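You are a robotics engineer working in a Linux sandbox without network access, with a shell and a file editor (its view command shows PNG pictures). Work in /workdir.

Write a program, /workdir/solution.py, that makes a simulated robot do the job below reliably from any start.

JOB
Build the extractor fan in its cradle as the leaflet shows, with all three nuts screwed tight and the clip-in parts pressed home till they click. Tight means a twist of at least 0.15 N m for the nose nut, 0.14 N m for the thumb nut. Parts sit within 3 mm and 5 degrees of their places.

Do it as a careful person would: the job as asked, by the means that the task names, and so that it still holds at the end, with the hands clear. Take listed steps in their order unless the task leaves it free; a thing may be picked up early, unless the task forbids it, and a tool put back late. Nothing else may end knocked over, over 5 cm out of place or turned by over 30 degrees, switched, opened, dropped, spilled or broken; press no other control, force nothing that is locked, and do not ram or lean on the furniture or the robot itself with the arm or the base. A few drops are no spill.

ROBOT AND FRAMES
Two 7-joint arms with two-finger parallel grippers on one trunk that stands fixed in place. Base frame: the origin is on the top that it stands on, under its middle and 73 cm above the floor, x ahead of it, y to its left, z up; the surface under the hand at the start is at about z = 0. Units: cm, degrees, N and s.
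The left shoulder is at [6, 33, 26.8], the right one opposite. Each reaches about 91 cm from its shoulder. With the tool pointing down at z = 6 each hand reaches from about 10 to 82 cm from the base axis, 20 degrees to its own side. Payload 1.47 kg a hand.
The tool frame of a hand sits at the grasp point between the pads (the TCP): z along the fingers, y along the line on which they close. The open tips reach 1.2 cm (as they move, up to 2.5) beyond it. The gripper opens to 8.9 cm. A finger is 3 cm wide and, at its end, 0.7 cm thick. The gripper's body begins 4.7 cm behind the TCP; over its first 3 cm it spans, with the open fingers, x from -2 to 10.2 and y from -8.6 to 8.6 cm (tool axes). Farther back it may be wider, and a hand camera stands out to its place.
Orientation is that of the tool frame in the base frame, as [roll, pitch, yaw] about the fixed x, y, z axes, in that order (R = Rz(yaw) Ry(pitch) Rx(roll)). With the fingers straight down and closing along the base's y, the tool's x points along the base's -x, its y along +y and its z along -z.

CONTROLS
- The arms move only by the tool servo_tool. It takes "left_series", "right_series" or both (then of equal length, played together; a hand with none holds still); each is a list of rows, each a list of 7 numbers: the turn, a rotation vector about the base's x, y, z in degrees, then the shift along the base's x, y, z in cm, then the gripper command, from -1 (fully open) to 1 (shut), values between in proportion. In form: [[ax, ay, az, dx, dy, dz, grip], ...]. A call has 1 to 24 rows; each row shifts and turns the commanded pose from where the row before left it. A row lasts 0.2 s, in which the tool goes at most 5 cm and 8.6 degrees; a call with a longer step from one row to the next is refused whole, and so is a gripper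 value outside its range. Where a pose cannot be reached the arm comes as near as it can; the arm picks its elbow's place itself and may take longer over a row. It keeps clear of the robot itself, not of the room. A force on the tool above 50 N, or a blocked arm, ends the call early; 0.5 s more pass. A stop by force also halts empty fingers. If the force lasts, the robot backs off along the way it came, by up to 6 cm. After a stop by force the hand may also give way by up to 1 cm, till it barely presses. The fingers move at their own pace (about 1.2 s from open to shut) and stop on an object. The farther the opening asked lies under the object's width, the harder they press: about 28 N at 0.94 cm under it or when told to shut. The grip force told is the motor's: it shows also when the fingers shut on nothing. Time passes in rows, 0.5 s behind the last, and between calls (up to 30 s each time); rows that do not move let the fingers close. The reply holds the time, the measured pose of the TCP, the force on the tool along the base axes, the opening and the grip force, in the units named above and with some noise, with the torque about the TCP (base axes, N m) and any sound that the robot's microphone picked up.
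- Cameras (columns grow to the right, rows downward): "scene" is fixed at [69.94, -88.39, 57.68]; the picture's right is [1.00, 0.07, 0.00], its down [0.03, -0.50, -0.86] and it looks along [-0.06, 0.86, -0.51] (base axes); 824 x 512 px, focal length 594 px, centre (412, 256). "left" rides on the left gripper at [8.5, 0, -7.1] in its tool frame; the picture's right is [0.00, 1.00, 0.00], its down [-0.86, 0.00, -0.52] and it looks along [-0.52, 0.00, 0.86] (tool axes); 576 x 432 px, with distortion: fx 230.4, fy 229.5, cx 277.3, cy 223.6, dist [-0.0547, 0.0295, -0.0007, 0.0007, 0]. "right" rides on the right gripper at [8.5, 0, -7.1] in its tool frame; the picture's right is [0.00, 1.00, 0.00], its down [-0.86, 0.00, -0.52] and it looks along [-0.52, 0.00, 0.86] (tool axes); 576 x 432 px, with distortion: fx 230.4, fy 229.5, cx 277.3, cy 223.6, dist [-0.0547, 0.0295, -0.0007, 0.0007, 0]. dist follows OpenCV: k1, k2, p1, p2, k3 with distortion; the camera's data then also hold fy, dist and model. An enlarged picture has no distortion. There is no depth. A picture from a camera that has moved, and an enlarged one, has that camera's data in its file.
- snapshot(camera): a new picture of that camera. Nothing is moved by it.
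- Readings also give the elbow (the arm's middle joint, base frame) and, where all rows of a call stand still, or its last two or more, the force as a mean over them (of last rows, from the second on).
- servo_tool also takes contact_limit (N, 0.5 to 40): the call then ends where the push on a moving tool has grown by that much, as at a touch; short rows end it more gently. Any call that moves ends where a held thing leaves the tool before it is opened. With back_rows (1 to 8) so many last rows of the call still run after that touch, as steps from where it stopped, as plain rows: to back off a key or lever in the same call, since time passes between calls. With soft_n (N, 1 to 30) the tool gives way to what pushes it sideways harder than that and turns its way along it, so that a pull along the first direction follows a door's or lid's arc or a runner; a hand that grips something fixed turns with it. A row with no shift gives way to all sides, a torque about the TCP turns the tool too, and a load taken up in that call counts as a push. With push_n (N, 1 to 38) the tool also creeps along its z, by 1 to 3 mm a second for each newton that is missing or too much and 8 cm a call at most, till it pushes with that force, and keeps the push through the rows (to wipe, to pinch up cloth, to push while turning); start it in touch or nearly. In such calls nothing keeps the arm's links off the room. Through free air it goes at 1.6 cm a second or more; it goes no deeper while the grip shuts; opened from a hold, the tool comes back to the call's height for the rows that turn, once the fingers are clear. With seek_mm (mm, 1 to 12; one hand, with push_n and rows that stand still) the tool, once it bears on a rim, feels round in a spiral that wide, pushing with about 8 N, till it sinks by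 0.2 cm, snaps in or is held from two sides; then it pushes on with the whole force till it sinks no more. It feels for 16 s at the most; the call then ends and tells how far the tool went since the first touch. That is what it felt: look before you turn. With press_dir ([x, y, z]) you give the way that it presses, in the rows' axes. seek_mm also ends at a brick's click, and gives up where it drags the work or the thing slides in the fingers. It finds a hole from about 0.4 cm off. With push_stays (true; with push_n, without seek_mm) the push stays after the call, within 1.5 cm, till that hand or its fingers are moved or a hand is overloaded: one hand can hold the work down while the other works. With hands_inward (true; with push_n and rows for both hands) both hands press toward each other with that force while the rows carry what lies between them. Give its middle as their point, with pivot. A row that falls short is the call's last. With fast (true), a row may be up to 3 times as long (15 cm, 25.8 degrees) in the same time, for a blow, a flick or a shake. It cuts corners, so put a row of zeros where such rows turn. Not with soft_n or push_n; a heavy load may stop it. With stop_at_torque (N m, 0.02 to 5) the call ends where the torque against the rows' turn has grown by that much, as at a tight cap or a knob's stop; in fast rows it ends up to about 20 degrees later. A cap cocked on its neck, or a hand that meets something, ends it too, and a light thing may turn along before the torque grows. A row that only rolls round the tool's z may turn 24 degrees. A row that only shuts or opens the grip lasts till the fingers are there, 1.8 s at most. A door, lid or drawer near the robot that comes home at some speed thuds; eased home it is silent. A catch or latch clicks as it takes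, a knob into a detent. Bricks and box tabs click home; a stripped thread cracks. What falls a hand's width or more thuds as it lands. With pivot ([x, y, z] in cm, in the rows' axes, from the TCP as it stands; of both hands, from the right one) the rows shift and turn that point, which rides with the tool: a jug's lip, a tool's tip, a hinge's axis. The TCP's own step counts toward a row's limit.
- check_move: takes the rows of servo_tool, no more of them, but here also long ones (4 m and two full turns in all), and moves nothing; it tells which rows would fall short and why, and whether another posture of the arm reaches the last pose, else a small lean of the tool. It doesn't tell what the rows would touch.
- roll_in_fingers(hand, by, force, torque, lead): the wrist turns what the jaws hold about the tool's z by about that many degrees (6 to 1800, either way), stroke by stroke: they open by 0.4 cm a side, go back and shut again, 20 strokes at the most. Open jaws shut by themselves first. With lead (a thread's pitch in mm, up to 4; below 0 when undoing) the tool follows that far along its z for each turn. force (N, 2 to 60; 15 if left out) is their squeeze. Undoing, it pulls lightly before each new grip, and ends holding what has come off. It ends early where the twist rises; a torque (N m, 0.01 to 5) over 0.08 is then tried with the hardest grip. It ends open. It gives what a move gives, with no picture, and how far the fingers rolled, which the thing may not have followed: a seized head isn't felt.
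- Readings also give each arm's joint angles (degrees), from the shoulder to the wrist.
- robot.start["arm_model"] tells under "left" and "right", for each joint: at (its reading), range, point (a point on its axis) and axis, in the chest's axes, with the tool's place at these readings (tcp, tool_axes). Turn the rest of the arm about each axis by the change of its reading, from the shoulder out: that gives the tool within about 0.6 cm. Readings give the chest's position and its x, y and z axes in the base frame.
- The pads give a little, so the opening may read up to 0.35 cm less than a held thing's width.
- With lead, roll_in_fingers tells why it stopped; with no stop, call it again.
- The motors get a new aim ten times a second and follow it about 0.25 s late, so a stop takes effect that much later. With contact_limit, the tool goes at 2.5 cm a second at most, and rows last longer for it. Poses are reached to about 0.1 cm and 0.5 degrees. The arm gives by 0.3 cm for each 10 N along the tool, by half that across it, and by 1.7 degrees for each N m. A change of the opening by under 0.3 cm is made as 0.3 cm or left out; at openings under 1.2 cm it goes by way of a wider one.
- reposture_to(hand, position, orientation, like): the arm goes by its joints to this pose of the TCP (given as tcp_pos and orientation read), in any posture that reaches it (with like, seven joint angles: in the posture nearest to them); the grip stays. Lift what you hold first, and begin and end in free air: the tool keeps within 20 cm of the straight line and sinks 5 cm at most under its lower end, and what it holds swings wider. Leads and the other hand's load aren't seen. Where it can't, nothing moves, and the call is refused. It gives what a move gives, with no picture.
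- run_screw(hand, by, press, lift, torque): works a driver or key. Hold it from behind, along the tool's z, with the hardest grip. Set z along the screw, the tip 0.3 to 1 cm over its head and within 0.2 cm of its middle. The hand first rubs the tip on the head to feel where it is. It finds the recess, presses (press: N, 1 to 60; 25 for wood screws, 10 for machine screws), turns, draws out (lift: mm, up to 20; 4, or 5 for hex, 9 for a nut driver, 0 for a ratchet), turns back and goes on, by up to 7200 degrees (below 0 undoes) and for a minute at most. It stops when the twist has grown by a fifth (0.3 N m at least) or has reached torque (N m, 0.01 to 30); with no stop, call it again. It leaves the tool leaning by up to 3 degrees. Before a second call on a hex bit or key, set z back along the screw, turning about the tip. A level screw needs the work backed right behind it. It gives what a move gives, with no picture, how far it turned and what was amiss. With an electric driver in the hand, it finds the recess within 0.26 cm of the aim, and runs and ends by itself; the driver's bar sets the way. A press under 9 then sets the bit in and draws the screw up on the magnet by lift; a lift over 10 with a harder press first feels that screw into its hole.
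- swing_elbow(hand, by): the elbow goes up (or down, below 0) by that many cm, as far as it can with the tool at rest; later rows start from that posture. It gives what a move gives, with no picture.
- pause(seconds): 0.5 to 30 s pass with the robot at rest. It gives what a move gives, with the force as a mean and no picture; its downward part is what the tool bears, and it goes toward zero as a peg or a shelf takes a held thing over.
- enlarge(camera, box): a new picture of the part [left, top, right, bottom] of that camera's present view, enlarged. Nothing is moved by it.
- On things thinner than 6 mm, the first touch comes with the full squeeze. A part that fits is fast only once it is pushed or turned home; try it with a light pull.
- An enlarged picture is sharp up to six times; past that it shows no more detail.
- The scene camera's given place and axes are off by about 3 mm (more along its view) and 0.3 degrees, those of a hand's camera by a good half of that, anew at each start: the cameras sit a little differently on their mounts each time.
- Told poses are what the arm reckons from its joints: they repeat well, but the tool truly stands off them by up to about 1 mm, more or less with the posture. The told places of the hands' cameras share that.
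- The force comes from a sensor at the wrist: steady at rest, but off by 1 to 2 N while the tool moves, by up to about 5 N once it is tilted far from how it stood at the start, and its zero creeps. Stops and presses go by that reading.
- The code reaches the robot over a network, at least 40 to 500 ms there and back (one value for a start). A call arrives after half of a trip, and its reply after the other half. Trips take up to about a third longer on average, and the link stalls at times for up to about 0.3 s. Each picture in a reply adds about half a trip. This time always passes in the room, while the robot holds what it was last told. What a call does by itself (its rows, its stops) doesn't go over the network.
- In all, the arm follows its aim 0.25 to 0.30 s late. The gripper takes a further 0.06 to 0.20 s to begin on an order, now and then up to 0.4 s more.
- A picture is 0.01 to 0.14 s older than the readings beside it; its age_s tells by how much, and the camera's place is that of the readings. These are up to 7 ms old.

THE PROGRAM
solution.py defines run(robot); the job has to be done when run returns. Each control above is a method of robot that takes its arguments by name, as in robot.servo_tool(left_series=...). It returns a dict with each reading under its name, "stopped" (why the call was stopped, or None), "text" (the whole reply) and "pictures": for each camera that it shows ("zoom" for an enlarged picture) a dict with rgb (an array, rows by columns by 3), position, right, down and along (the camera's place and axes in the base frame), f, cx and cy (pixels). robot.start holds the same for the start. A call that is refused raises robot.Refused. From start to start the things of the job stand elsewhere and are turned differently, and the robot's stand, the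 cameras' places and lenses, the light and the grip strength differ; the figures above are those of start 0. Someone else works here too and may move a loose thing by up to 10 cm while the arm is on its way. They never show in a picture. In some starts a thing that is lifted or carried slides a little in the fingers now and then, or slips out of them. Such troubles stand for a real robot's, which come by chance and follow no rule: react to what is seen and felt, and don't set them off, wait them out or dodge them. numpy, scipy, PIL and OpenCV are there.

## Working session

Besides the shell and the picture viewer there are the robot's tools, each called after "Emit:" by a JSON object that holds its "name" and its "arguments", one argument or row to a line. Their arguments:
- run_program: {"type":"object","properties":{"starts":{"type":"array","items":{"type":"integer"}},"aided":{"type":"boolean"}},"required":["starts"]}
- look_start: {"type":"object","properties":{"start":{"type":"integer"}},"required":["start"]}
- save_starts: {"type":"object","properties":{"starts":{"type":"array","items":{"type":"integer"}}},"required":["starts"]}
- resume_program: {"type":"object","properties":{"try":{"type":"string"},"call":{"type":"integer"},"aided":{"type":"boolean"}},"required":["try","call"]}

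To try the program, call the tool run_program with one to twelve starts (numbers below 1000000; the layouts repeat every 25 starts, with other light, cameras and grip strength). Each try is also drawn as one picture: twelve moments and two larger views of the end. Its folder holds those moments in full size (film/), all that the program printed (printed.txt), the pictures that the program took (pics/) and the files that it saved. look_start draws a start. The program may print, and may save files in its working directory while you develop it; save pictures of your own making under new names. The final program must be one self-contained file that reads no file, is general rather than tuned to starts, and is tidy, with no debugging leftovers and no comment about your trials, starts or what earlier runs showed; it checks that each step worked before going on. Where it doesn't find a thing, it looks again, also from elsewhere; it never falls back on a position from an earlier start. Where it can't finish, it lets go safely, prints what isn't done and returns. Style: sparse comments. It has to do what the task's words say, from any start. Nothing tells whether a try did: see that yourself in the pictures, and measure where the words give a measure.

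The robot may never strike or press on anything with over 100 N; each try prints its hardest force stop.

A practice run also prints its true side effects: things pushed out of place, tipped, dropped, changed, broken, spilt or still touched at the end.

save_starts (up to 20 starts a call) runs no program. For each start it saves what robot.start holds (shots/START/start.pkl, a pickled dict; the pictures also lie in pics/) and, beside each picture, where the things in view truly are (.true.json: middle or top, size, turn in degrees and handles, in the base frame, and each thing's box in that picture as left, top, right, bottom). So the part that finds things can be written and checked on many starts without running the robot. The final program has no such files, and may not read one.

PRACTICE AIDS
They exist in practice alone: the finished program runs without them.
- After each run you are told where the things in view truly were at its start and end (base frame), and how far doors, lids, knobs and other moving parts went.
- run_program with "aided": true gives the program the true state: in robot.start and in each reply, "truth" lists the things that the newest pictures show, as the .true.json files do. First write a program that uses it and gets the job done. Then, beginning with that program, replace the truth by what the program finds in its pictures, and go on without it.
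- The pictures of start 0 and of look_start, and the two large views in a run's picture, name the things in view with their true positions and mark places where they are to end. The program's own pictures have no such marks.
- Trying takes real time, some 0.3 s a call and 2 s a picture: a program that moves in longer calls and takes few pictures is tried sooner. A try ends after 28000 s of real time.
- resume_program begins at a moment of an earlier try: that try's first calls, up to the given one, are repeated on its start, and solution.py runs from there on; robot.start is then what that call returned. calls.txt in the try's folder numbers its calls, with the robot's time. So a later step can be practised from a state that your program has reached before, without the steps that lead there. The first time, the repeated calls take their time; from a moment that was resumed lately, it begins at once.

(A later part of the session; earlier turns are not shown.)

```bash
cd /workdir && wc -l src/* && cat build.sh
```

```text
[ctx4] batches run in parallel (~2.3 s real per sim s). dev/lg.py PREFIX [starts] = digest of logs. cfg key only=[seat indexes]. Hand-over dropped: flat slat is stood on end, then regrasped.
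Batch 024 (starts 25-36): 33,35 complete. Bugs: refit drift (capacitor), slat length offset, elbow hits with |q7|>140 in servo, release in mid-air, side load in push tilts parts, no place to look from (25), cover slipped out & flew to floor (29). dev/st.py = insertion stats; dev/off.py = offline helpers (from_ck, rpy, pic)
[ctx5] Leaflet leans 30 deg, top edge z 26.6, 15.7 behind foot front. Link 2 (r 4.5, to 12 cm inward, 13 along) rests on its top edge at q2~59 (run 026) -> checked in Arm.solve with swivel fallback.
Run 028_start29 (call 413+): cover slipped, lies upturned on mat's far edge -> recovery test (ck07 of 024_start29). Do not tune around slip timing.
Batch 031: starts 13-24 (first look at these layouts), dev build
  218 src/a_geo.py
  127 src/b_parts.py
  182 src/c_vision.py
  203 src/d_bench.py
  212 src/e_arm.py
  117 src/f_job.py
  213 src/g_plan.py
  187 src/h_hand.py
  245 src/i_build.py
   59 src/z_dev.txt
 1763 total
#!/bin/bash
# build.sh [extra dev files]: dev build; build.sh final: clean build
cd /workdir
if [ "$1" = final ]; then cat src/[a-y]_*.py | grep -v '  # dev$' > solution.py; else cat src/[a-y]_*.py src/z_dev.txt "$@" > solution.py; fi
python3 -m py_compile solution.py && wc -l solution.py
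```

```bash
cd /workdir && cat src/i_build.py
```

```text
# ---------------------------------------------------------------- putting together

class Builder(Handler):
    def __init__(self, robot):
        super().__init__(robot)
        self.todo = list(SEATS)

    def sight_base(self, seat, views, pose=None, depth=0.1):
        """Where this hand sees the part that bears the seat."""
        base = self.bench.base(seat)
        seen, match = fit(base.kind.shape, pose or base.pose, views, (0.3, 0.2, 0.12, 0.08, 0.06),
                          belief([0.15, 0.15, depth], [0.15, 0.15, 0.4]), self.bench.bodies(base))
        note('  base', round(match, 2), np.round((seen * seat.pose).p - (base.pose * seat.pose).p, 2), np.round(np.degrees(base.pose.step_to(seen)[3:]), 2))  # dev
        keep(views[-1], 'base', base.kind, seen, self.bench.bodies(base))  # dev
        return seen if match > 0.35 else pose or base.pose

    def insert(self, arm, seat, turned):
        """Brings the held part past the mouth of its seat, and gives its place as this hand sees it."""
        thing, base, offset = arm.held, self.bench.base(seat), seat.pose * turned

        def tool(height):
            return (seen * offset).shifted(height * Z) * arm.grasp.hold

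        def height():
            return arm.pose.p[2] - tool(0).p[2]

        def inside():
            return height() < seat.entry - (0.14 if seat.fix == 'click' else 0.35) or self.link.clicks > clicks

        def close_up():
            points = np.r_[arm.carried(thing.kind.body.corners), (seen * offset)(thing.kind.body.corners)]
            return arm.look(points, 1.0)
        seen, clicks = base.pose, self.link.clicks
        self.go(arm, self.reachable(arm, tool(seat.clear + 1.5), 0) or tool(seat.clear + 0.5))
        view = close_up()
        self.check_hold(arm, view)
        wide = arm.look(base.body.corners)
        seen = self.sight_base(seat, [wide, view])
        if PALM.at(tool(0)).clearance(self.bench.obstacles(thing)) < 0.2 or arm.solve(tool(0)) is None or \
                fingers(arm.gap).at(tool(0)).clearance(self.bench.bodies(thing)) < -0.15:
            raise Trouble(f'the {thing.kind.name} has slid too far in the jaws')
        arm.move(tool(seat.clear + 0.4), contact_limit=10)
        for attempt in range(5):
            if not arm.move(tool(seat.entry + 0.25), 0.5, contact_limit=6) and height() > seat.entry + 0.5:
                break
            arm.settle(tool(seat.entry + 0.25))
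            arm.tare()
            arm.shift(-(seat.entry + 0.5) * Z, 0.15, contact_limit=4)
            note('  lowered', round(height(), 2), 'of', seat.entry, np.round((arm.pose.p - tool(0).p)[:2], 2), np.round(arm.force, 1), arm.read('wrist_torque'))  # dev
            self.check_grip(arm)
            touch = height()
            if not inside() and seat.fix == 'click':
                self.push(arm, 11)
                note('  firmer', round(height(), 2), np.round((arm.pose.p - tool(0).p)[:2], 2))  # dev
            if not inside() and attempt:
                arm.servo([STILL] * 2, push_n=10, seek_mm=1 + attempt)
                note('  sought', round(height(), 2), np.round((arm.pose.p - tool(0).p)[:2], 2), self.link.reply['stopped'])  # dev
            if inside():
                return seen * offset
            # On the rim the part's height is known, so a picture gives the sideways error alone.
            arm.grasp.hold = arm.grasp.hold.shifted(np.clip(touch - seat.entry, -0.3, 0.3) * Z)
            arm.shift(0.3 * Z)
            view = close_up()
            self.check_hold(arm, view)
            seen = self.sight_base(seat, [view], seen, 0.01)
        arm.move(tool(seat.clear + 1.5))
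        if seat.fix == 'screw' and thing.last_seen is not None:
            # A nut looks much the same from both ends, and this one may have landed upside down.
            arm.grasp.hold = flipped(thing.kind, arm.carried).inv() * arm.pose
        raise Trouble(f'the {thing.kind.name} does not go in')

    def push(self, arm, most):
        """From a touch, pushes down in stages till a click or this force. The arm gives sideways, which is made good."""
        inward, clicks = unit((arm.shoulder - arm.pose.p) * [1, 1, 0]), self.link.clicks
        for _ in range(9):
            depth = min(0.6, (most - arm.force[2]) / 16)
            if depth < 0.1 or self.link.clicks > clicks:
                break
            arm.shift(depth * (0.35 * inward - Z) + arm.force * [1, 1, 0] / 35, 0.15)
            note('   pushed', most, np.round(arm.pose.p, 2), np.round(arm.force, 1), arm.read('wrist_torque'))  # dev

    def wiggle(self, arm, along):
        """Works a long part to and fro under load, so that an end on the rim drops in."""
        moves = (np.r_[0, 0, 0, 0.15 * along], np.r_[0.6 * Z, 0, 0, 0])
        arm.servo([k * move for move in moves for k in (1, 1, 0, -1, -1, -1, -1, 0, 1, 1)])
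        note('   wiggled', np.round(arm.pose.p, 2), np.round(arm.force, 1), arm.read('wrist_torque'))  # dev

    def press(self, arm, thing, along):
        """Presses a part home with the fingertips, that far along its y from its middle."""
        gap = 2.0 if thing.kind is HOOD else 0.0
        spot = thing.middle + along * thing.pose.R[:, 1]
        tool = Pose([*spot[:2], thing.body.corners[:, 2].max() + tip_reach(gap)], arm.pose.R)
        arm.set_gap(gap)
        arm.move(tool.shifted(1.5 * Z), contact_limit=10)
        arm.tare()
        arm.move(tool.shifted(-0.3 * Z), 0.2, contact_limit=4)
        note('  pressing', np.round(arm.pose.p - tool.p, 2))  # dev
        self.push(arm, 46)
        arm.withdraw(tool.shifted(6 * Z))

    def screw(self, arm, place):
        """Runs a nut down in long strokes, then tightens it with the hardest grip."""
        height, lowest = arm.pose.p[2] - 0.05, (place * arm.grasp.hold).p[2]
        arm.shift(-0.1 * Z)
        for _ in range(22):
            rows = int((arm.sign * arm.read('joint angles')[6] + 120) // 20)
            free = arm.servo([[0, 0, -20, 0, 0, -PITCH / 18]] * rows, stop_at_torque=0.1)
            note('  stroke', rows, np.round(arm.carried.p - place.p, 2), arm.read('ft_force'), arm.read('wrist_torque'))  # dev
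            self.check_grip(arm)
            if free:
                height = max(height - rows * PITCH / 18, lowest - 0.05)
            else:
                reply = self.link.call('roll_in_fingers', hand=arm.side, by=180, force=15, torque=TIGHT, lead=10 * PITCH)
                note('  roll', np.round(arm.carried.p - place.p, 2), reply['stopped'])  # dev
                if 'torque asked' in (reply['stopped'] or ''):
                    return
            arm.set_gap(arm.grasp.width + 0.8)
            arm.servo([[0, 0, 24, 0, 0, 0]] * int((120 - arm.sign * arm.read('joint angles')[6]) // 24))
            arm.settle(Pose([*place.p[:2], height], turn(Z, Pose(R=arm.pose.R @ DOWN).yaw) @ DOWN))
            arm.set_gap(0)
        raise Trouble(f'the {arm.held.kind.name} does not get tight')

    def verify(self, arm, thing, proud):
        """Checks in a picture that the part stands at its place, no more than that much too high."""
        view = arm.look(thing.body.corners, 1.0)
        pose, match = fit(thing.kind.shape, thing.pose, [view], (0.4, 0.25, 0.15, 0.08), belief([0.05, 0.05, 0.4], [2, 2, 2]),
                          self.bench.bodies(thing))
        error = thing.pose.step_to(pose)
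        note('  verify', round(match, 2), np.round(error[:3], 2), np.round(np.degrees(error[3:]), 1))  # dev
        keep(view, 'verify', thing.kind, pose, self.bench.bodies(thing))  # dev
        if match < 0.5:
            thing.forget()
        elif length(error[:2]) > 0.3 or error[2] > proud or pose.tilt > 5:
            thing.pose = pose
        else:
            return
        raise Trouble(f'the {thing.kind.name} does not sit in its place')

    def fasten(self, arm, seat, turned):
        clicks = self.link.clicks
        place = self.insert(arm, seat, turned)
        if seat.fix == 'screw':
            self.screw(arm, place)
        elif seat.fix == 'set':
            arm.move((place * arm.grasp.hold).shifted(-0.7 * Z), 0.15, contact_limit=8)
        else:
            for force in (12, 26):
                if self.link.clicks == clicks:
                    self.push(arm, force)
                if self.link.clicks == clicks and seat.kind in LONG and force < 20:
                    self.wiggle(arm, place.R[:, 1])
        thing = self.let_go(arm, 0.25)
        thing.pose = place
        if seat.fix != 'click':
            self.verify(arm, thing, 0.25)
        for along in (0, 4, -4) if thing.kind in LONG else (0, 0):
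            if seat.fix == 'click' and self.link.clicks == clicks:
                self.verify(arm, thing, seat.entry - 0.1)
                self.press(arm, thing, along)
        if seat.fix == 'click' and self.link.clicks == clicks:
            raise Trouble(f'the {thing.kind.name} has not clicked')
        if seat.fix == 'click': self.verify(arm, thing, 0.25)  # dev
        thing.loose = False

    def mount(self, seat):
        for _ in range(10):
            things = [t for t in self.bench.things if t.kind is seat.kind and t.loose and t.pose]
            if not things:
                raise Trouble(f'the {seat.kind.name} is not to be seen')
            goal = (self.bench.base(seat).pose * seat.pose).p
            thing = min(things, key=lambda t: (length(t.middle - goal) > 4, t.pose.tilt // 10,
                                               t.middle[0] * (-1 if seat.pose.p[0] > 6 else 1)))
            self.inspect(thing)
            move = self.planner.next_move(thing, seat)
            if not move:
                thing.forget()
                raise Trouble(f'no hand gets at the {seat.kind.name}')
            part, arm, grasp, place = move
            note(f"t={self.link.reply['time_s']:.0f}", part.kind.name, arm.side, 'slack', grasp.slack, 'lean', round(angle((part.pose * grasp.hold).R[:, 2], -Z)), '->', show(place) if isinstance(place, Pose) else place)  # dev
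            if place is not None:
                self.shift_part(*move)
                continue
            turned = self.planner.seatings(arm, thing, seat, grasp)[0]
            if self.pick(arm, thing, grasp):
                return self.fasten(arm, seat, turned)
        raise Trouble(f'the {seat.kind.name} cannot be brought to its seat')

    def empty_hands(self):
        for arm in self.arms:
            if arm.held:
                arm.set_gap(0)
                if arm.holds:
                    self.put_down_anyhow(arm)
                else:
                    self.let_go(arm, 0.6).forget()

    def build(self):
        if not self.planner:
            self.find_station()
            self.planner = Planner(self.bench, self.arms)
            self.survey()
        while self.todo:
            checkpoint(self)  # dev
            seat = self.todo[0]
            for attempt in range(6):
                try:
                    self.empty_hands()
                    self.find_missing()
                    if seat.kind is COVER:
                        self.clear_surroundings()
                    self.mount(seat)
                    break
                except Trouble as trouble:
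                    note('TROUBLE', trouble)  # dev
                    if attempt == 5:
                        raise
            self.todo.pop(0)

    def clear_surroundings(self):
        """Moves aside what the fan would shield from the hands once it is taller."""
        for thing in self.bench.things:
            if thing.loose and thing.pose and thing.kind not in (COVER, FRAME) and self.planner.hemmed_in(thing):
                if move := self.planner.aside(thing, self.planner.taken):
                    self.shift_part(*move)

    def finish(self):
        for _ in range(3):
            try:
                self.empty_hands()
                return [self.park(arm) for arm in self.arms]
            except Trouble as trouble:
                print(f'While letting go: {trouble}.')


def run(robot):
    builder = Builder(robot)
    builder = resumed(builder)  # dev
    try:
        builder.build()
    except Trouble as trouble:
        print(f'Stopped: {trouble}. Not fitted:', ', '.join(seat.kind.name for seat in builder.todo))
    finally:
        builder.finish()
```

```bash
cd /workdir && cat src/h_hand.py
```

```text
# ---------------------------------------------------------------- finding, taking and putting down

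class Handler(Worker):
    def __init__(self, robot):
        super().__init__(robot)
        self.planner = None

    def side_views(self, middle, radius, way):
        for yaw in (20, 200):
            eye = middle + (1 + radius / 10) * (16 * Z + 12 * turn(Z, yaw) @ way)
            yield self.view_from(eye, middle + CORNERS * radius * [1, 1, 0.5], margin=1)

    def locate(self, views):
        """Checks the loose parts that these pictures cover, and looks in them for those that are missing."""
        bench = self.bench
        loose = [thing for thing in bench.things if thing.loose]
        for thing in loose:
            if thing.pose and (near := nearest(views, thing.middle)):
                if bench.refit(thing, thing.pose, near)[1] < 0.45:
                    thing.forget()
        for thing in loose:
            if not thing.pose:
                pose, score = bench.search(thing, views, thing.kind.rests)
                if 0.3 < score < 0.62:
                    close = list(self.side_views(pose(thing.kind.middle), thing.kind.radius + 2, Y))
                    pose, score = bench.search(thing, close, thing.kind.rests)
                thing.pose = pose if score > 0.55 else None
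                note('found', thing.kind.name, round(score, 2), pose and show(pose))  # dev

    def survey(self, turned=0):
        views = [view for cell in self.cells() for view in self.scan(cell, turned)]
        self.locate(views)
        if not turned:
            self.bench.find_clutter(views)
            for arm in self.arms:
                arm.mind(self.bench.clutter)

    def find_missing(self):
        """Looks where missing parts were last seen, then all over the bench and from other sides."""
        def missing():
            return [thing for thing in self.bench.things if not thing.pose]
        for thing in missing():
            if thing.last_seen is not None and not thing.pose:
                self.locate(self.scan(thing.last_seen * [1, 1, 0] + MAT_HEIGHT * Z, 60))
        for turned in (0, 90):
            if missing():
                self.survey(turned)

    def confirm(self, thing, views):
        """Brings a loose part's pose up to date from new pictures; tells whether it lay as believed."""
        pose, match = self.bench.refit(thing, thing.pose, views)
        note('  confirm', thing.kind.name, round(match, 2), show(pose), np.round(thing.pose.step_to(pose)[:3], 2))  # dev
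        if match < 0.45:
            thing.forget()
            raise Trouble(f'the {thing.kind.name} is not where it was')
        if thing.views and not thing.flat:
            both, better = self.bench.refit(thing, thing.pose, thing.views + views, (0.2, 0.12, 0.08))
            pose = both if better > 0.6 else pose
        if thing.kind in (HOOD, COVER, LENS) and not thing.top_known:
            other, better = self.bench.refit(thing, flipped(thing.kind, pose), views)
            note('  flipped', round(better, 2))  # dev
            pose = other if better > match + (0.1 if thing.last_seen is None else 0.03) else pose
            thing.top_known = abs(better - match) > 0.1
        same = length(pose(thing.kind.middle) - thing.middle) < 0.5 and angle(pose.R[2], thing.pose.R[2]) < 8
        thing.pose = pose
        if thing.kind in MARKED:
            end = sum(marked_end(thing.kind, pose, view, self.bench.bodies(thing)) for view in views)
            note('  top', end)  # dev
            if end < 0:
                thing.pose = flipped(thing.kind, pose)
            thing.top_known |= end != 0
            return same and end >= 0
        if thing.kind is SLAT and pose.R[2, 2] < -0.1:
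            thing.pose = flipped(SLAT, pose)
        return same

    def inspect(self, thing):
        """A closer look at a part that leans, or whose top is not yet known."""
        axis, views = thing.pose.R[:, 2], []
        if thing.flat and (thing.top_known or thing.kind not in MARKED) or thing.views:
            return
        way = unit(axis * [1, 1, 0]) if abs(axis[2]) < 0.7 else Y
        for view in self.side_views(thing.middle, thing.kind.radius, way):
            views.append(view)
        self.confirm(thing, views)
        thing.views = views

    def check_grip(self, arm):
        if not arm.holds:
            raise Trouble(f'the {arm.held.kind.name} is not between the jaws')

    def take(self, arm, thing, grasp):
        """From just behind the grasp pose: closes in, shuts the jaws, and notes how the part then sits in them."""
        tool = thing.pose * grasp.hold
        arm.move(tool.shifted(-2.5 * tool.R[:, 2]), contact_limit=8)
        if not arm.move(tool, 0.5, contact_limit=5):
            if length(arm.pose.p - tool.p) > 0.35:
                arm.shift(-4 * tool.R[:, 2])
                thing.forget()
                raise Trouble(f'the jaws met something on their way to the {thing.kind.name}')
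            arm.shift(0.1 * Z)
        elif length(arm.pose.p - tool.p) > 0.12:
            arm.move(tool, contact_limit=5)
        arm.set_gap(0)
        hold, y = thing.pose.inv() * arm.pose, grasp.hold.R[:, 1]
        hold = hold.nudged(np.r_[y * (y @ (grasp.hold.p - hold.p)), np.cross(hold.R[:, 1], y)])
        arm.held, arm.grasp, thing.views = thing, Grasp(hold, grasp.width, grasp.slack), []
        note('  took', thing.kind.name, arm.side, round(arm.gap, 2), round(grasp.width, 2))  # dev
        self.check_grip(arm)

    def pick(self, arm, thing, grasp):
        arm.set_gap(grasp.opening)
        self.go(arm, self.planner.hover(arm, thing.pose * grasp.hold))
        if not self.confirm(thing, [arm.look(thing.body.corners, 1.0)]):
            return False
        self.take(arm, thing, grasp)
        hand, others = self.hand(arm), self.bench.bodies(thing)
        way = max((Z, -arm.pose.R[:, 2]), key=lambda way: min(
            hand.at(arm.pose.shifted(k * way)).clearance(others, 0.1) for k in (1, 2.5, 4)))
        arm.shift(4 * way, 1.0, contact_limit=12)
        self.check_grip(arm)
        return True

    def check_hold(self, arm, view):
        """Fits the held part in a picture of its own hand: as it was taken, or as having slid down in the jaws."""
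        self.check_grip(arm)
        thing, tool = arm.held, arm.pose
        shape, believed, axes = thing.kind.shape, tool * arm.grasp.hold.inv(), tool.R.T
        lever = tool([0, 0, 1.8]) - believed.p
        pose, match = fit(shape, slide(shape, believed, [view], 0.25, plane=axes[:2] * [[1], [0.6]]), [view], (0.15, 0.1, 0.06),
                          belief([0.01 if thing.kind is SLAT else 0.15, 0.1, 0.01], [0.5, 0.5, 0.7], tool.R, lever), anchor=believed)
        slid = []
        for spin in np.outer([0, -0.15, 0.15, -0.35, 0.35] if match < 0.6 else [0], axes[1]):
            start = believed.nudged(np.r_[np.cross(lever, spin) - 0.5 * Z, spin])
            slid.append(fit(shape, slide(shape, start, [view], 0.9, plane=np.array([0.15 * axes[1], Z])), [view], (0.3, 0.2, 0.15, 0.1, 0.06),
                            belief([0.02, 0.1, 0.5], [1.5, 5, 1], tool.R, lever)))
        other, better = best(slid)
        step = believed.step_to(other)
        note('  hold', round(match, 2), held_step(believed, pose, tool), '| slid', round(better, 2), held_step(believed, other, tool))  # dev
        if better > match + 0.08 and (abs(step[2]) > 0.25 or np.degrees(length(step[3:])) * thing.kind.radius > 8):
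            pose, match = other, better
        keep(view, 'hold', thing.kind, pose)  # dev
        if match > 0.35:
            arm.grasp.hold = pose.inv() * tool
        thing.pose = arm.carried

    def let_go(self, arm, slack):
        thing = arm.held
        thing.pose = arm.carried
        arm.set_gap(arm.grasp.width + 2 * slack)
        arm.held = None
        arm.withdraw(self.planner.hover(arm, arm.pose) or arm.pose.shifted(-4 * arm.pose.R[:, 2]))
        return thing

    def put_down(self, arm, place):
        thing, planned = arm.held, place * arm.grasp.hold
        self.go(arm, self.reachable(arm, planned, planned.p[2] + 3) or planned)
        self.check_hold(arm, arm.look(arm.carried(thing.kind.body.corners)))
        tool = place * arm.grasp.hold
        if arm.solve(tool) is None or PALM.at(tool).clearance(self.bench.obstacles(thing)) < 0.2:
            tool = planned
        if not arm.move(tool.shifted(0.6 * Z), contact_limit=5) and arm.pose.p[2] > tool.p[2] + 1:
            self.planner.taken += thing.kind.body.at(place)
            arm.shift(5 * Z)
            raise Trouble('the spot is not bare')
        arm.move(tool.shifted(-0.6 * Z), 0.15, contact_limit=3)
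        note('  down', np.round(arm.pose.p - tool.p, 2))  # dev
        if length(arm.pose.p - tool.p) > 1.5:
            raise Trouble(f'the {thing.kind.name} has not come down on the mat')
        self.let_go(arm, 0.6)
        thing.pose = self.bench.levelled(thing.kind, thing.pose, 35) or thing.pose
        self.confirm(thing, [arm.look(thing.body.corners, 1.0)])

    def put_down_anyhow(self, arm):
        thing = arm.held
        thing.pose = arm.carried
        for side in (Z, rest_side(thing.kind, thing.pose.R[2])):
            for place in self.planner.places(arm, thing, arm.grasp, side):
                return self.put_down(arm, place)
        upright = turn(Z, 150 * arm.sign) @ DOWN @ arm.grasp.hold.R.T
        return self.put_down(arm, self.bench.lowered(thing.kind, centred(thing.kind, next(self.planner.spots(thing)), upright)))

    def shift_part(self, thing, arm, grasp, place):
        if self.pick(arm, thing, grasp):
            self.put_down(arm, place)
```

```bash
cd /workdir && cat src/g_plan.py
```

```text
# ---------------------------------------------------------------- grasps and places

class Grasp:
    """hold: the tool's pose in the part's frame. slack: how far each jaw stands off the part before and after."""

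    def __init__(self, hold, width, slack=0.5):
        self.hold, self.width, self.slack = hold, width, slack

    @property
    def opening(self):
        return self.width + 2 * self.slack


def grasp_at(tip, y, z, width):
    return Grasp(Pose(tip - z * tip_reach(width), np.c_[np.cross(y, z), y, z]), width)


def closings(kind, up):
    """The handles, each with a nearly level direction for the jaws and its width that way."""
    for handle, axes in kind.handles:
        ways = [sign * EYE[i] for i in axes for sign in (1, -1)]
        if kind.round:
            level = unit(np.cross(up + 1e-6 * X, Z))
            ways = [way for way in ways if way[2]] + [turn(Z, a) @ level for a in range(0, 360, 20)]
        yield from ((handle, way, 2 * handle.half[0] @ way ** 2) for way in ways if abs(way @ up) < 0.5)


def fitting_grasps(kind):
    narrowest = min(width for _, _, width in closings(kind, Z))
    return [grasp_at(handle.mid[0] * [1, 1, 0] + kind.tips * Z, y, -Z, width)
            for handle, y, width in closings(kind, Z) if width < narrowest + 1 and (kind is FRAME or not handle.mid[0, 1])]


@lru_cache(None)
def moving_grasps(kind, up, new_up):
    """Grasps that take a part lying with one side up and can put it down with another side up, the best first."""
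    ups, found = unit(np.array([up, new_up])), []
    floors = (kind.body.corners @ ups.T).min(0) + 0.17
    for handle, y, width in closings(kind, ups[0]):
        a = X if abs(y[2]) > 0.5 else Z
        b = np.cross(y, a)
        ha, hb = handle.half[0] @ a ** 2, 0.4 if kind.round and a is Z else handle.half[0] @ b ** 2
        u, v = np.mgrid[-0.9:0.91:0.2, -0.9:0.91:0.2].reshape(2, -1, 1)
        face = handle.mid[0] + u * ha * a + v * hb * b
        for tilt in range(-55, 56, 5):
            z = turn(y, tilt) @ unit((ups[0] @ y) * y - ups[0])
            x = np.cross(y, z)
            if (ups @ x).min() < -0.6 or (ups @ z).max() > -0.55 or abs(ups[1] @ y) > 0.3:
                continue
            edge = np.abs(ups @ x) * 1.55 + np.abs(ups @ y) * (width / 2 + 1.2)
            for shift, back in product((0, -0.5, 0.5, -1, 1), (0, 0.3, 0.7)):
                start = handle.mid[0] + shift * x
                depth = min(((ups @ start - edge - floors) / -(ups @ z)).min(), ((face - start) @ z).max(), 1.2) - back
                pad = (np.abs((face - start) @ x) < 1.5) & ((face - start) @ z < depth)
                area = pad.mean() * 4 * ha * hb
                grasp = grasp_at(start + depth * z, y, z, width)
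                if area > min(0.5, 2 * ha * hb) and (kind.radius < 4 or PALM.at(grasp.hold).clearance(kind.body) > 0.05):
                    lean = sum(angle(z, -way) for way in ups) + 15 * max(0, -(ups @ x).min())
                    found.append((lean + 40 / min(area, 4) + 12 * abs(shift) + 10 * back + 3 * width, grasp))
    return [grasp for _, grasp in sorted(found, key=lambda f: f[0])]


def rest_side(kind, up):
    """The side that is up when the part has settled from this lean."""
    if kind.round and abs(up[2]) < 0.7:
        return unit(up * [1, 1, 0])
    return np.where(np.abs(up) == np.abs(up).max(), np.sign(up), 0)


def key(v):
    return tuple(np.round(v, 2) + 0.0)


def some(options):
    """The first few, and then a sample of the rest."""
    return chain(islice(options, 4), islice(options, 0, 64, 8))


class Planner:
    def __init__(self, bench, arms):
        self.bench, self.arms = bench, arms
        self.margin = 0.2
        self.taken = Blocks.spanning((-13, 8, -8, 8, 0, 5.3), *[span(1, 1, 0, 6.3, x, y) for x, y in STUDS]).at(bench.housing.pose)

    def scene(self, *without):
        return self.bench.obstacles(*without) + self.bench.bodies(*without).grown(self.margin)

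    def hover(self, arm, tool):
        """A pose behind this one, from which the part can be looked at and approached."""
        poses = (tool.shifted(-back * tool.R[:, 2]) for back in (7, 5, 3.5))
        return next((pose for pose in poses if arm.solve(pose) is not None), None)

    def workable(self, arm, kind, pose, grasp, scene, slacks=(0.6, 0.3)):
        """The grasp with as much slack as there is room for, or None where the arm cannot hold the part so."""
        tool = pose * grasp.hold
        if length(tool([0, 0, -24.5]) - arm.shoulder) > 73 or PALM.at(tool).clearance(scene) < 0.5:
            return None
        for slack in slacks:
            jaws = fingers(grasp.width + 2 * slack)
            if (jaws + fingers(grasp.width)).at(tool).clearance(scene) > 0.05 and \
                    (jaws + PALM).at(grasp.hold).clearance(kind.body) > 0.05:
                q = arm.solve(tool)
                if q is not None and self.hover(arm, tool) and arm.forearm(q).clearance(scene) > 1:
                    return Grasp(grasp.hold, grasp.width, slack)
                return None
        return None

    def seatings(self, arm, thing, seat, grasp):
        """The turns about its axis at which this arm can put the part on its seat, the handiest first."""
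        scene, place, found = self.bench.obstacles(thing), self.bench.base(seat).pose * seat.pose, []
        for yaw in range(0, 360, 30 if seat.kind.round else seat.kind.spin):
            turned = Pose(R=turn(Z, yaw))
            if self.workable(arm, seat.kind, place * turned, grasp, scene, [0.25]):
                found.append((abs(arm.solve(place * turned * grasp.hold)[6]), turned))
        return [turned for _, turned in sorted(found, key=lambda f: f[0])]

    def picks(self, kind, pose, grasps, scene):
        arms = sorted(self.arms, key=lambda arm: length(pose.p - arm.shoulder))
        for slack, grasp, arm in product((0.6, 0.3), grasps, arms):
            if roomy := self.workable(arm, kind, pose, grasp, scene, [slack]):
                yield arm, roomy

    def onward(self, thing, pose, seat, scene):
        """Picks that bring the part nearer its seat, each with the side that is up after it; None for the seat itself."""
        kind, up = thing.kind, pose.R[2]
        if up[2] > 0.997:
            for arm, grasp in self.picks(kind, pose, fitting_grasps(kind), scene):
                if self.seatings(arm, thing, seat, grasp):
                    yield arm, grasp, None
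        else:
            # A long part on its side is too long to be taken by its ends, so it is stood on one of them first.
            sides = [Y, -Y, X, -X] if up[2] < -0.5 else [Y, -Y] if kind in LONG and abs(up[0]) > 0.7 else [Z]
            # A finger is too wide to turn a squat part all the way, so that is put down leaning and settles by itself.
            for lean, side in product((0, 15, 24) if kind in SQUAT else (0,), sides):
                side = turn(unit(np.cross(side, up)), min(lean, angle(side, up))) @ side
                grasps = moving_grasps(kind, key(up), key(side))[:150]
                yield from ((arm, grasp, side) for arm, grasp in self.picks(kind, pose, grasps, scene))

    def spots(self, thing):
        """Bare places on the mat, the roomy and near ones first."""
        bench, size = self.bench, 2.5 if thing.kind in (MOTOR, *LONG) else thing.kind.radius
        grid = bench.mat.pose(np.mgrid[-14:14.1:1.0, -40:40.1:1.0, 0:1].reshape(3, -1).T)
        others = bench.bodies(thing) + self.taken
        room = np.minimum(others.distance(grid).min(1), others.distance(grid + 5.8 * Z).min(1)) - size
        room[length(grid - next((t.middle for t in bench.things if t.kind is FRAME and t.pose), 0)) < 9] = -9
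        cost = 0.12 * length(grid - thing.middle) + 0.15 * np.abs(grid[:, 0] - 48) - np.minimum(room, 7)
        cost[(room < 0.5 - 0.3 * size) | (bench.off_mat(grid).max(1) > -min(size + 1.5, 8.5))] = np.inf
        for _ in range(25):
            i = cost.argmin()
            if cost[i] == np.inf:
                return
            yield grid[i]
            cost[length(grid - grid[i]) < 5] = np.inf

    def places(self, arm, thing, grasp, side):
        """Poses on the mat, with that side up, at which this arm can put the part down."""
        kind, scene = thing.kind, self.scene(thing) + self.taken
        bodies = self.bench.bodies(thing) + self.taken
        level = turn(unit(np.cross(side + 1e-6 * X, Z)), angle(side, Z))
        now = Pose(R=thing.pose.R @ level.T).yaw
        for spot in self.spots(thing):
            for yaw in sorted(range(-180, 180, 30), key=abs):
                pose = self.bench.lowered(kind, centred(kind, spot, turn(Z, now + yaw) @ level))
                body = kind.body.at(pose)
                if self.bench.off_mat(body.corners).max() < -0.3 and body.clearance(bodies) > 1 and \
                        self.workable(arm, kind, pose, grasp, scene, [0.6]):
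                    yield pose

    def relocations(self, thing, scene):
        up = thing.pose.R[2]
        side = rest_side(thing.kind, up)
        grasps = moving_grasps(thing.kind, key(up), key(side))[:400]
        return ((arm, grasp, side) for arm, grasp in self.picks(thing.kind, thing.pose, grasps, scene))

    def hemmed_in(self, thing):
        """Whether the finished fan would keep the hands from this part."""
        return thing.body.clearance(self.taken, 12) < 12 and not any(self.relocations(thing, self.scene(thing) + self.taken))

    def aside(self, thing, away_from):
        for arm, grasp, side in islice(self.relocations(thing, self.scene(thing)), 4):
            for place in self.places(arm, thing, grasp, side):
                if thing.kind.body.at(place).clearance(away_from, 9) > 7:
                    return thing, arm, grasp, place
        return None

    def advance(self, thing, pose, seat, scene):
        """(arm, grasp, place) for a move from this pose to the seat, or to a place from which the part gets on."""
        for arm, grasp, side in some(self.onward(thing, pose, seat, scene)):
            if side is None:
                return arm, grasp, None
            for place in islice(self.places(arm, thing, grasp, side), 40):
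                if any(self.onward(thing, self.bench.levelled(thing.kind, place, 35) or place, seat, scene)):
                    return arm, grasp, place
        return None

    def next_move(self, thing, seat):
        """(part, arm, grasp, place); a place of None is the seat. The part may be a neighbour that is in the way."""
        for self.margin in (0.25, 0.05):
            scene = self.scene(thing)
            if move := self.advance(thing, thing.pose, seat, scene):
                return thing, *move
            for arm, grasp, side in some(self.relocations(thing, scene)):
                for place in islice(self.places(arm, thing, grasp, side), 60):
                    if self.advance(thing, place, seat, scene):
                        return thing, arm, grasp, place
            near = [t for t in self.bench.things if t.loose and t.pose and t is not thing]
            for other in sorted(near, key=lambda t: t.body.clearance(thing.body, 9))[:3]:
                if other.body.clearance(thing.body, 9) < 6 and any(self.relocations(thing, self.scene(thing, other))):
                    if move := self.aside(other, thing.body):
                        return move
        return None
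```

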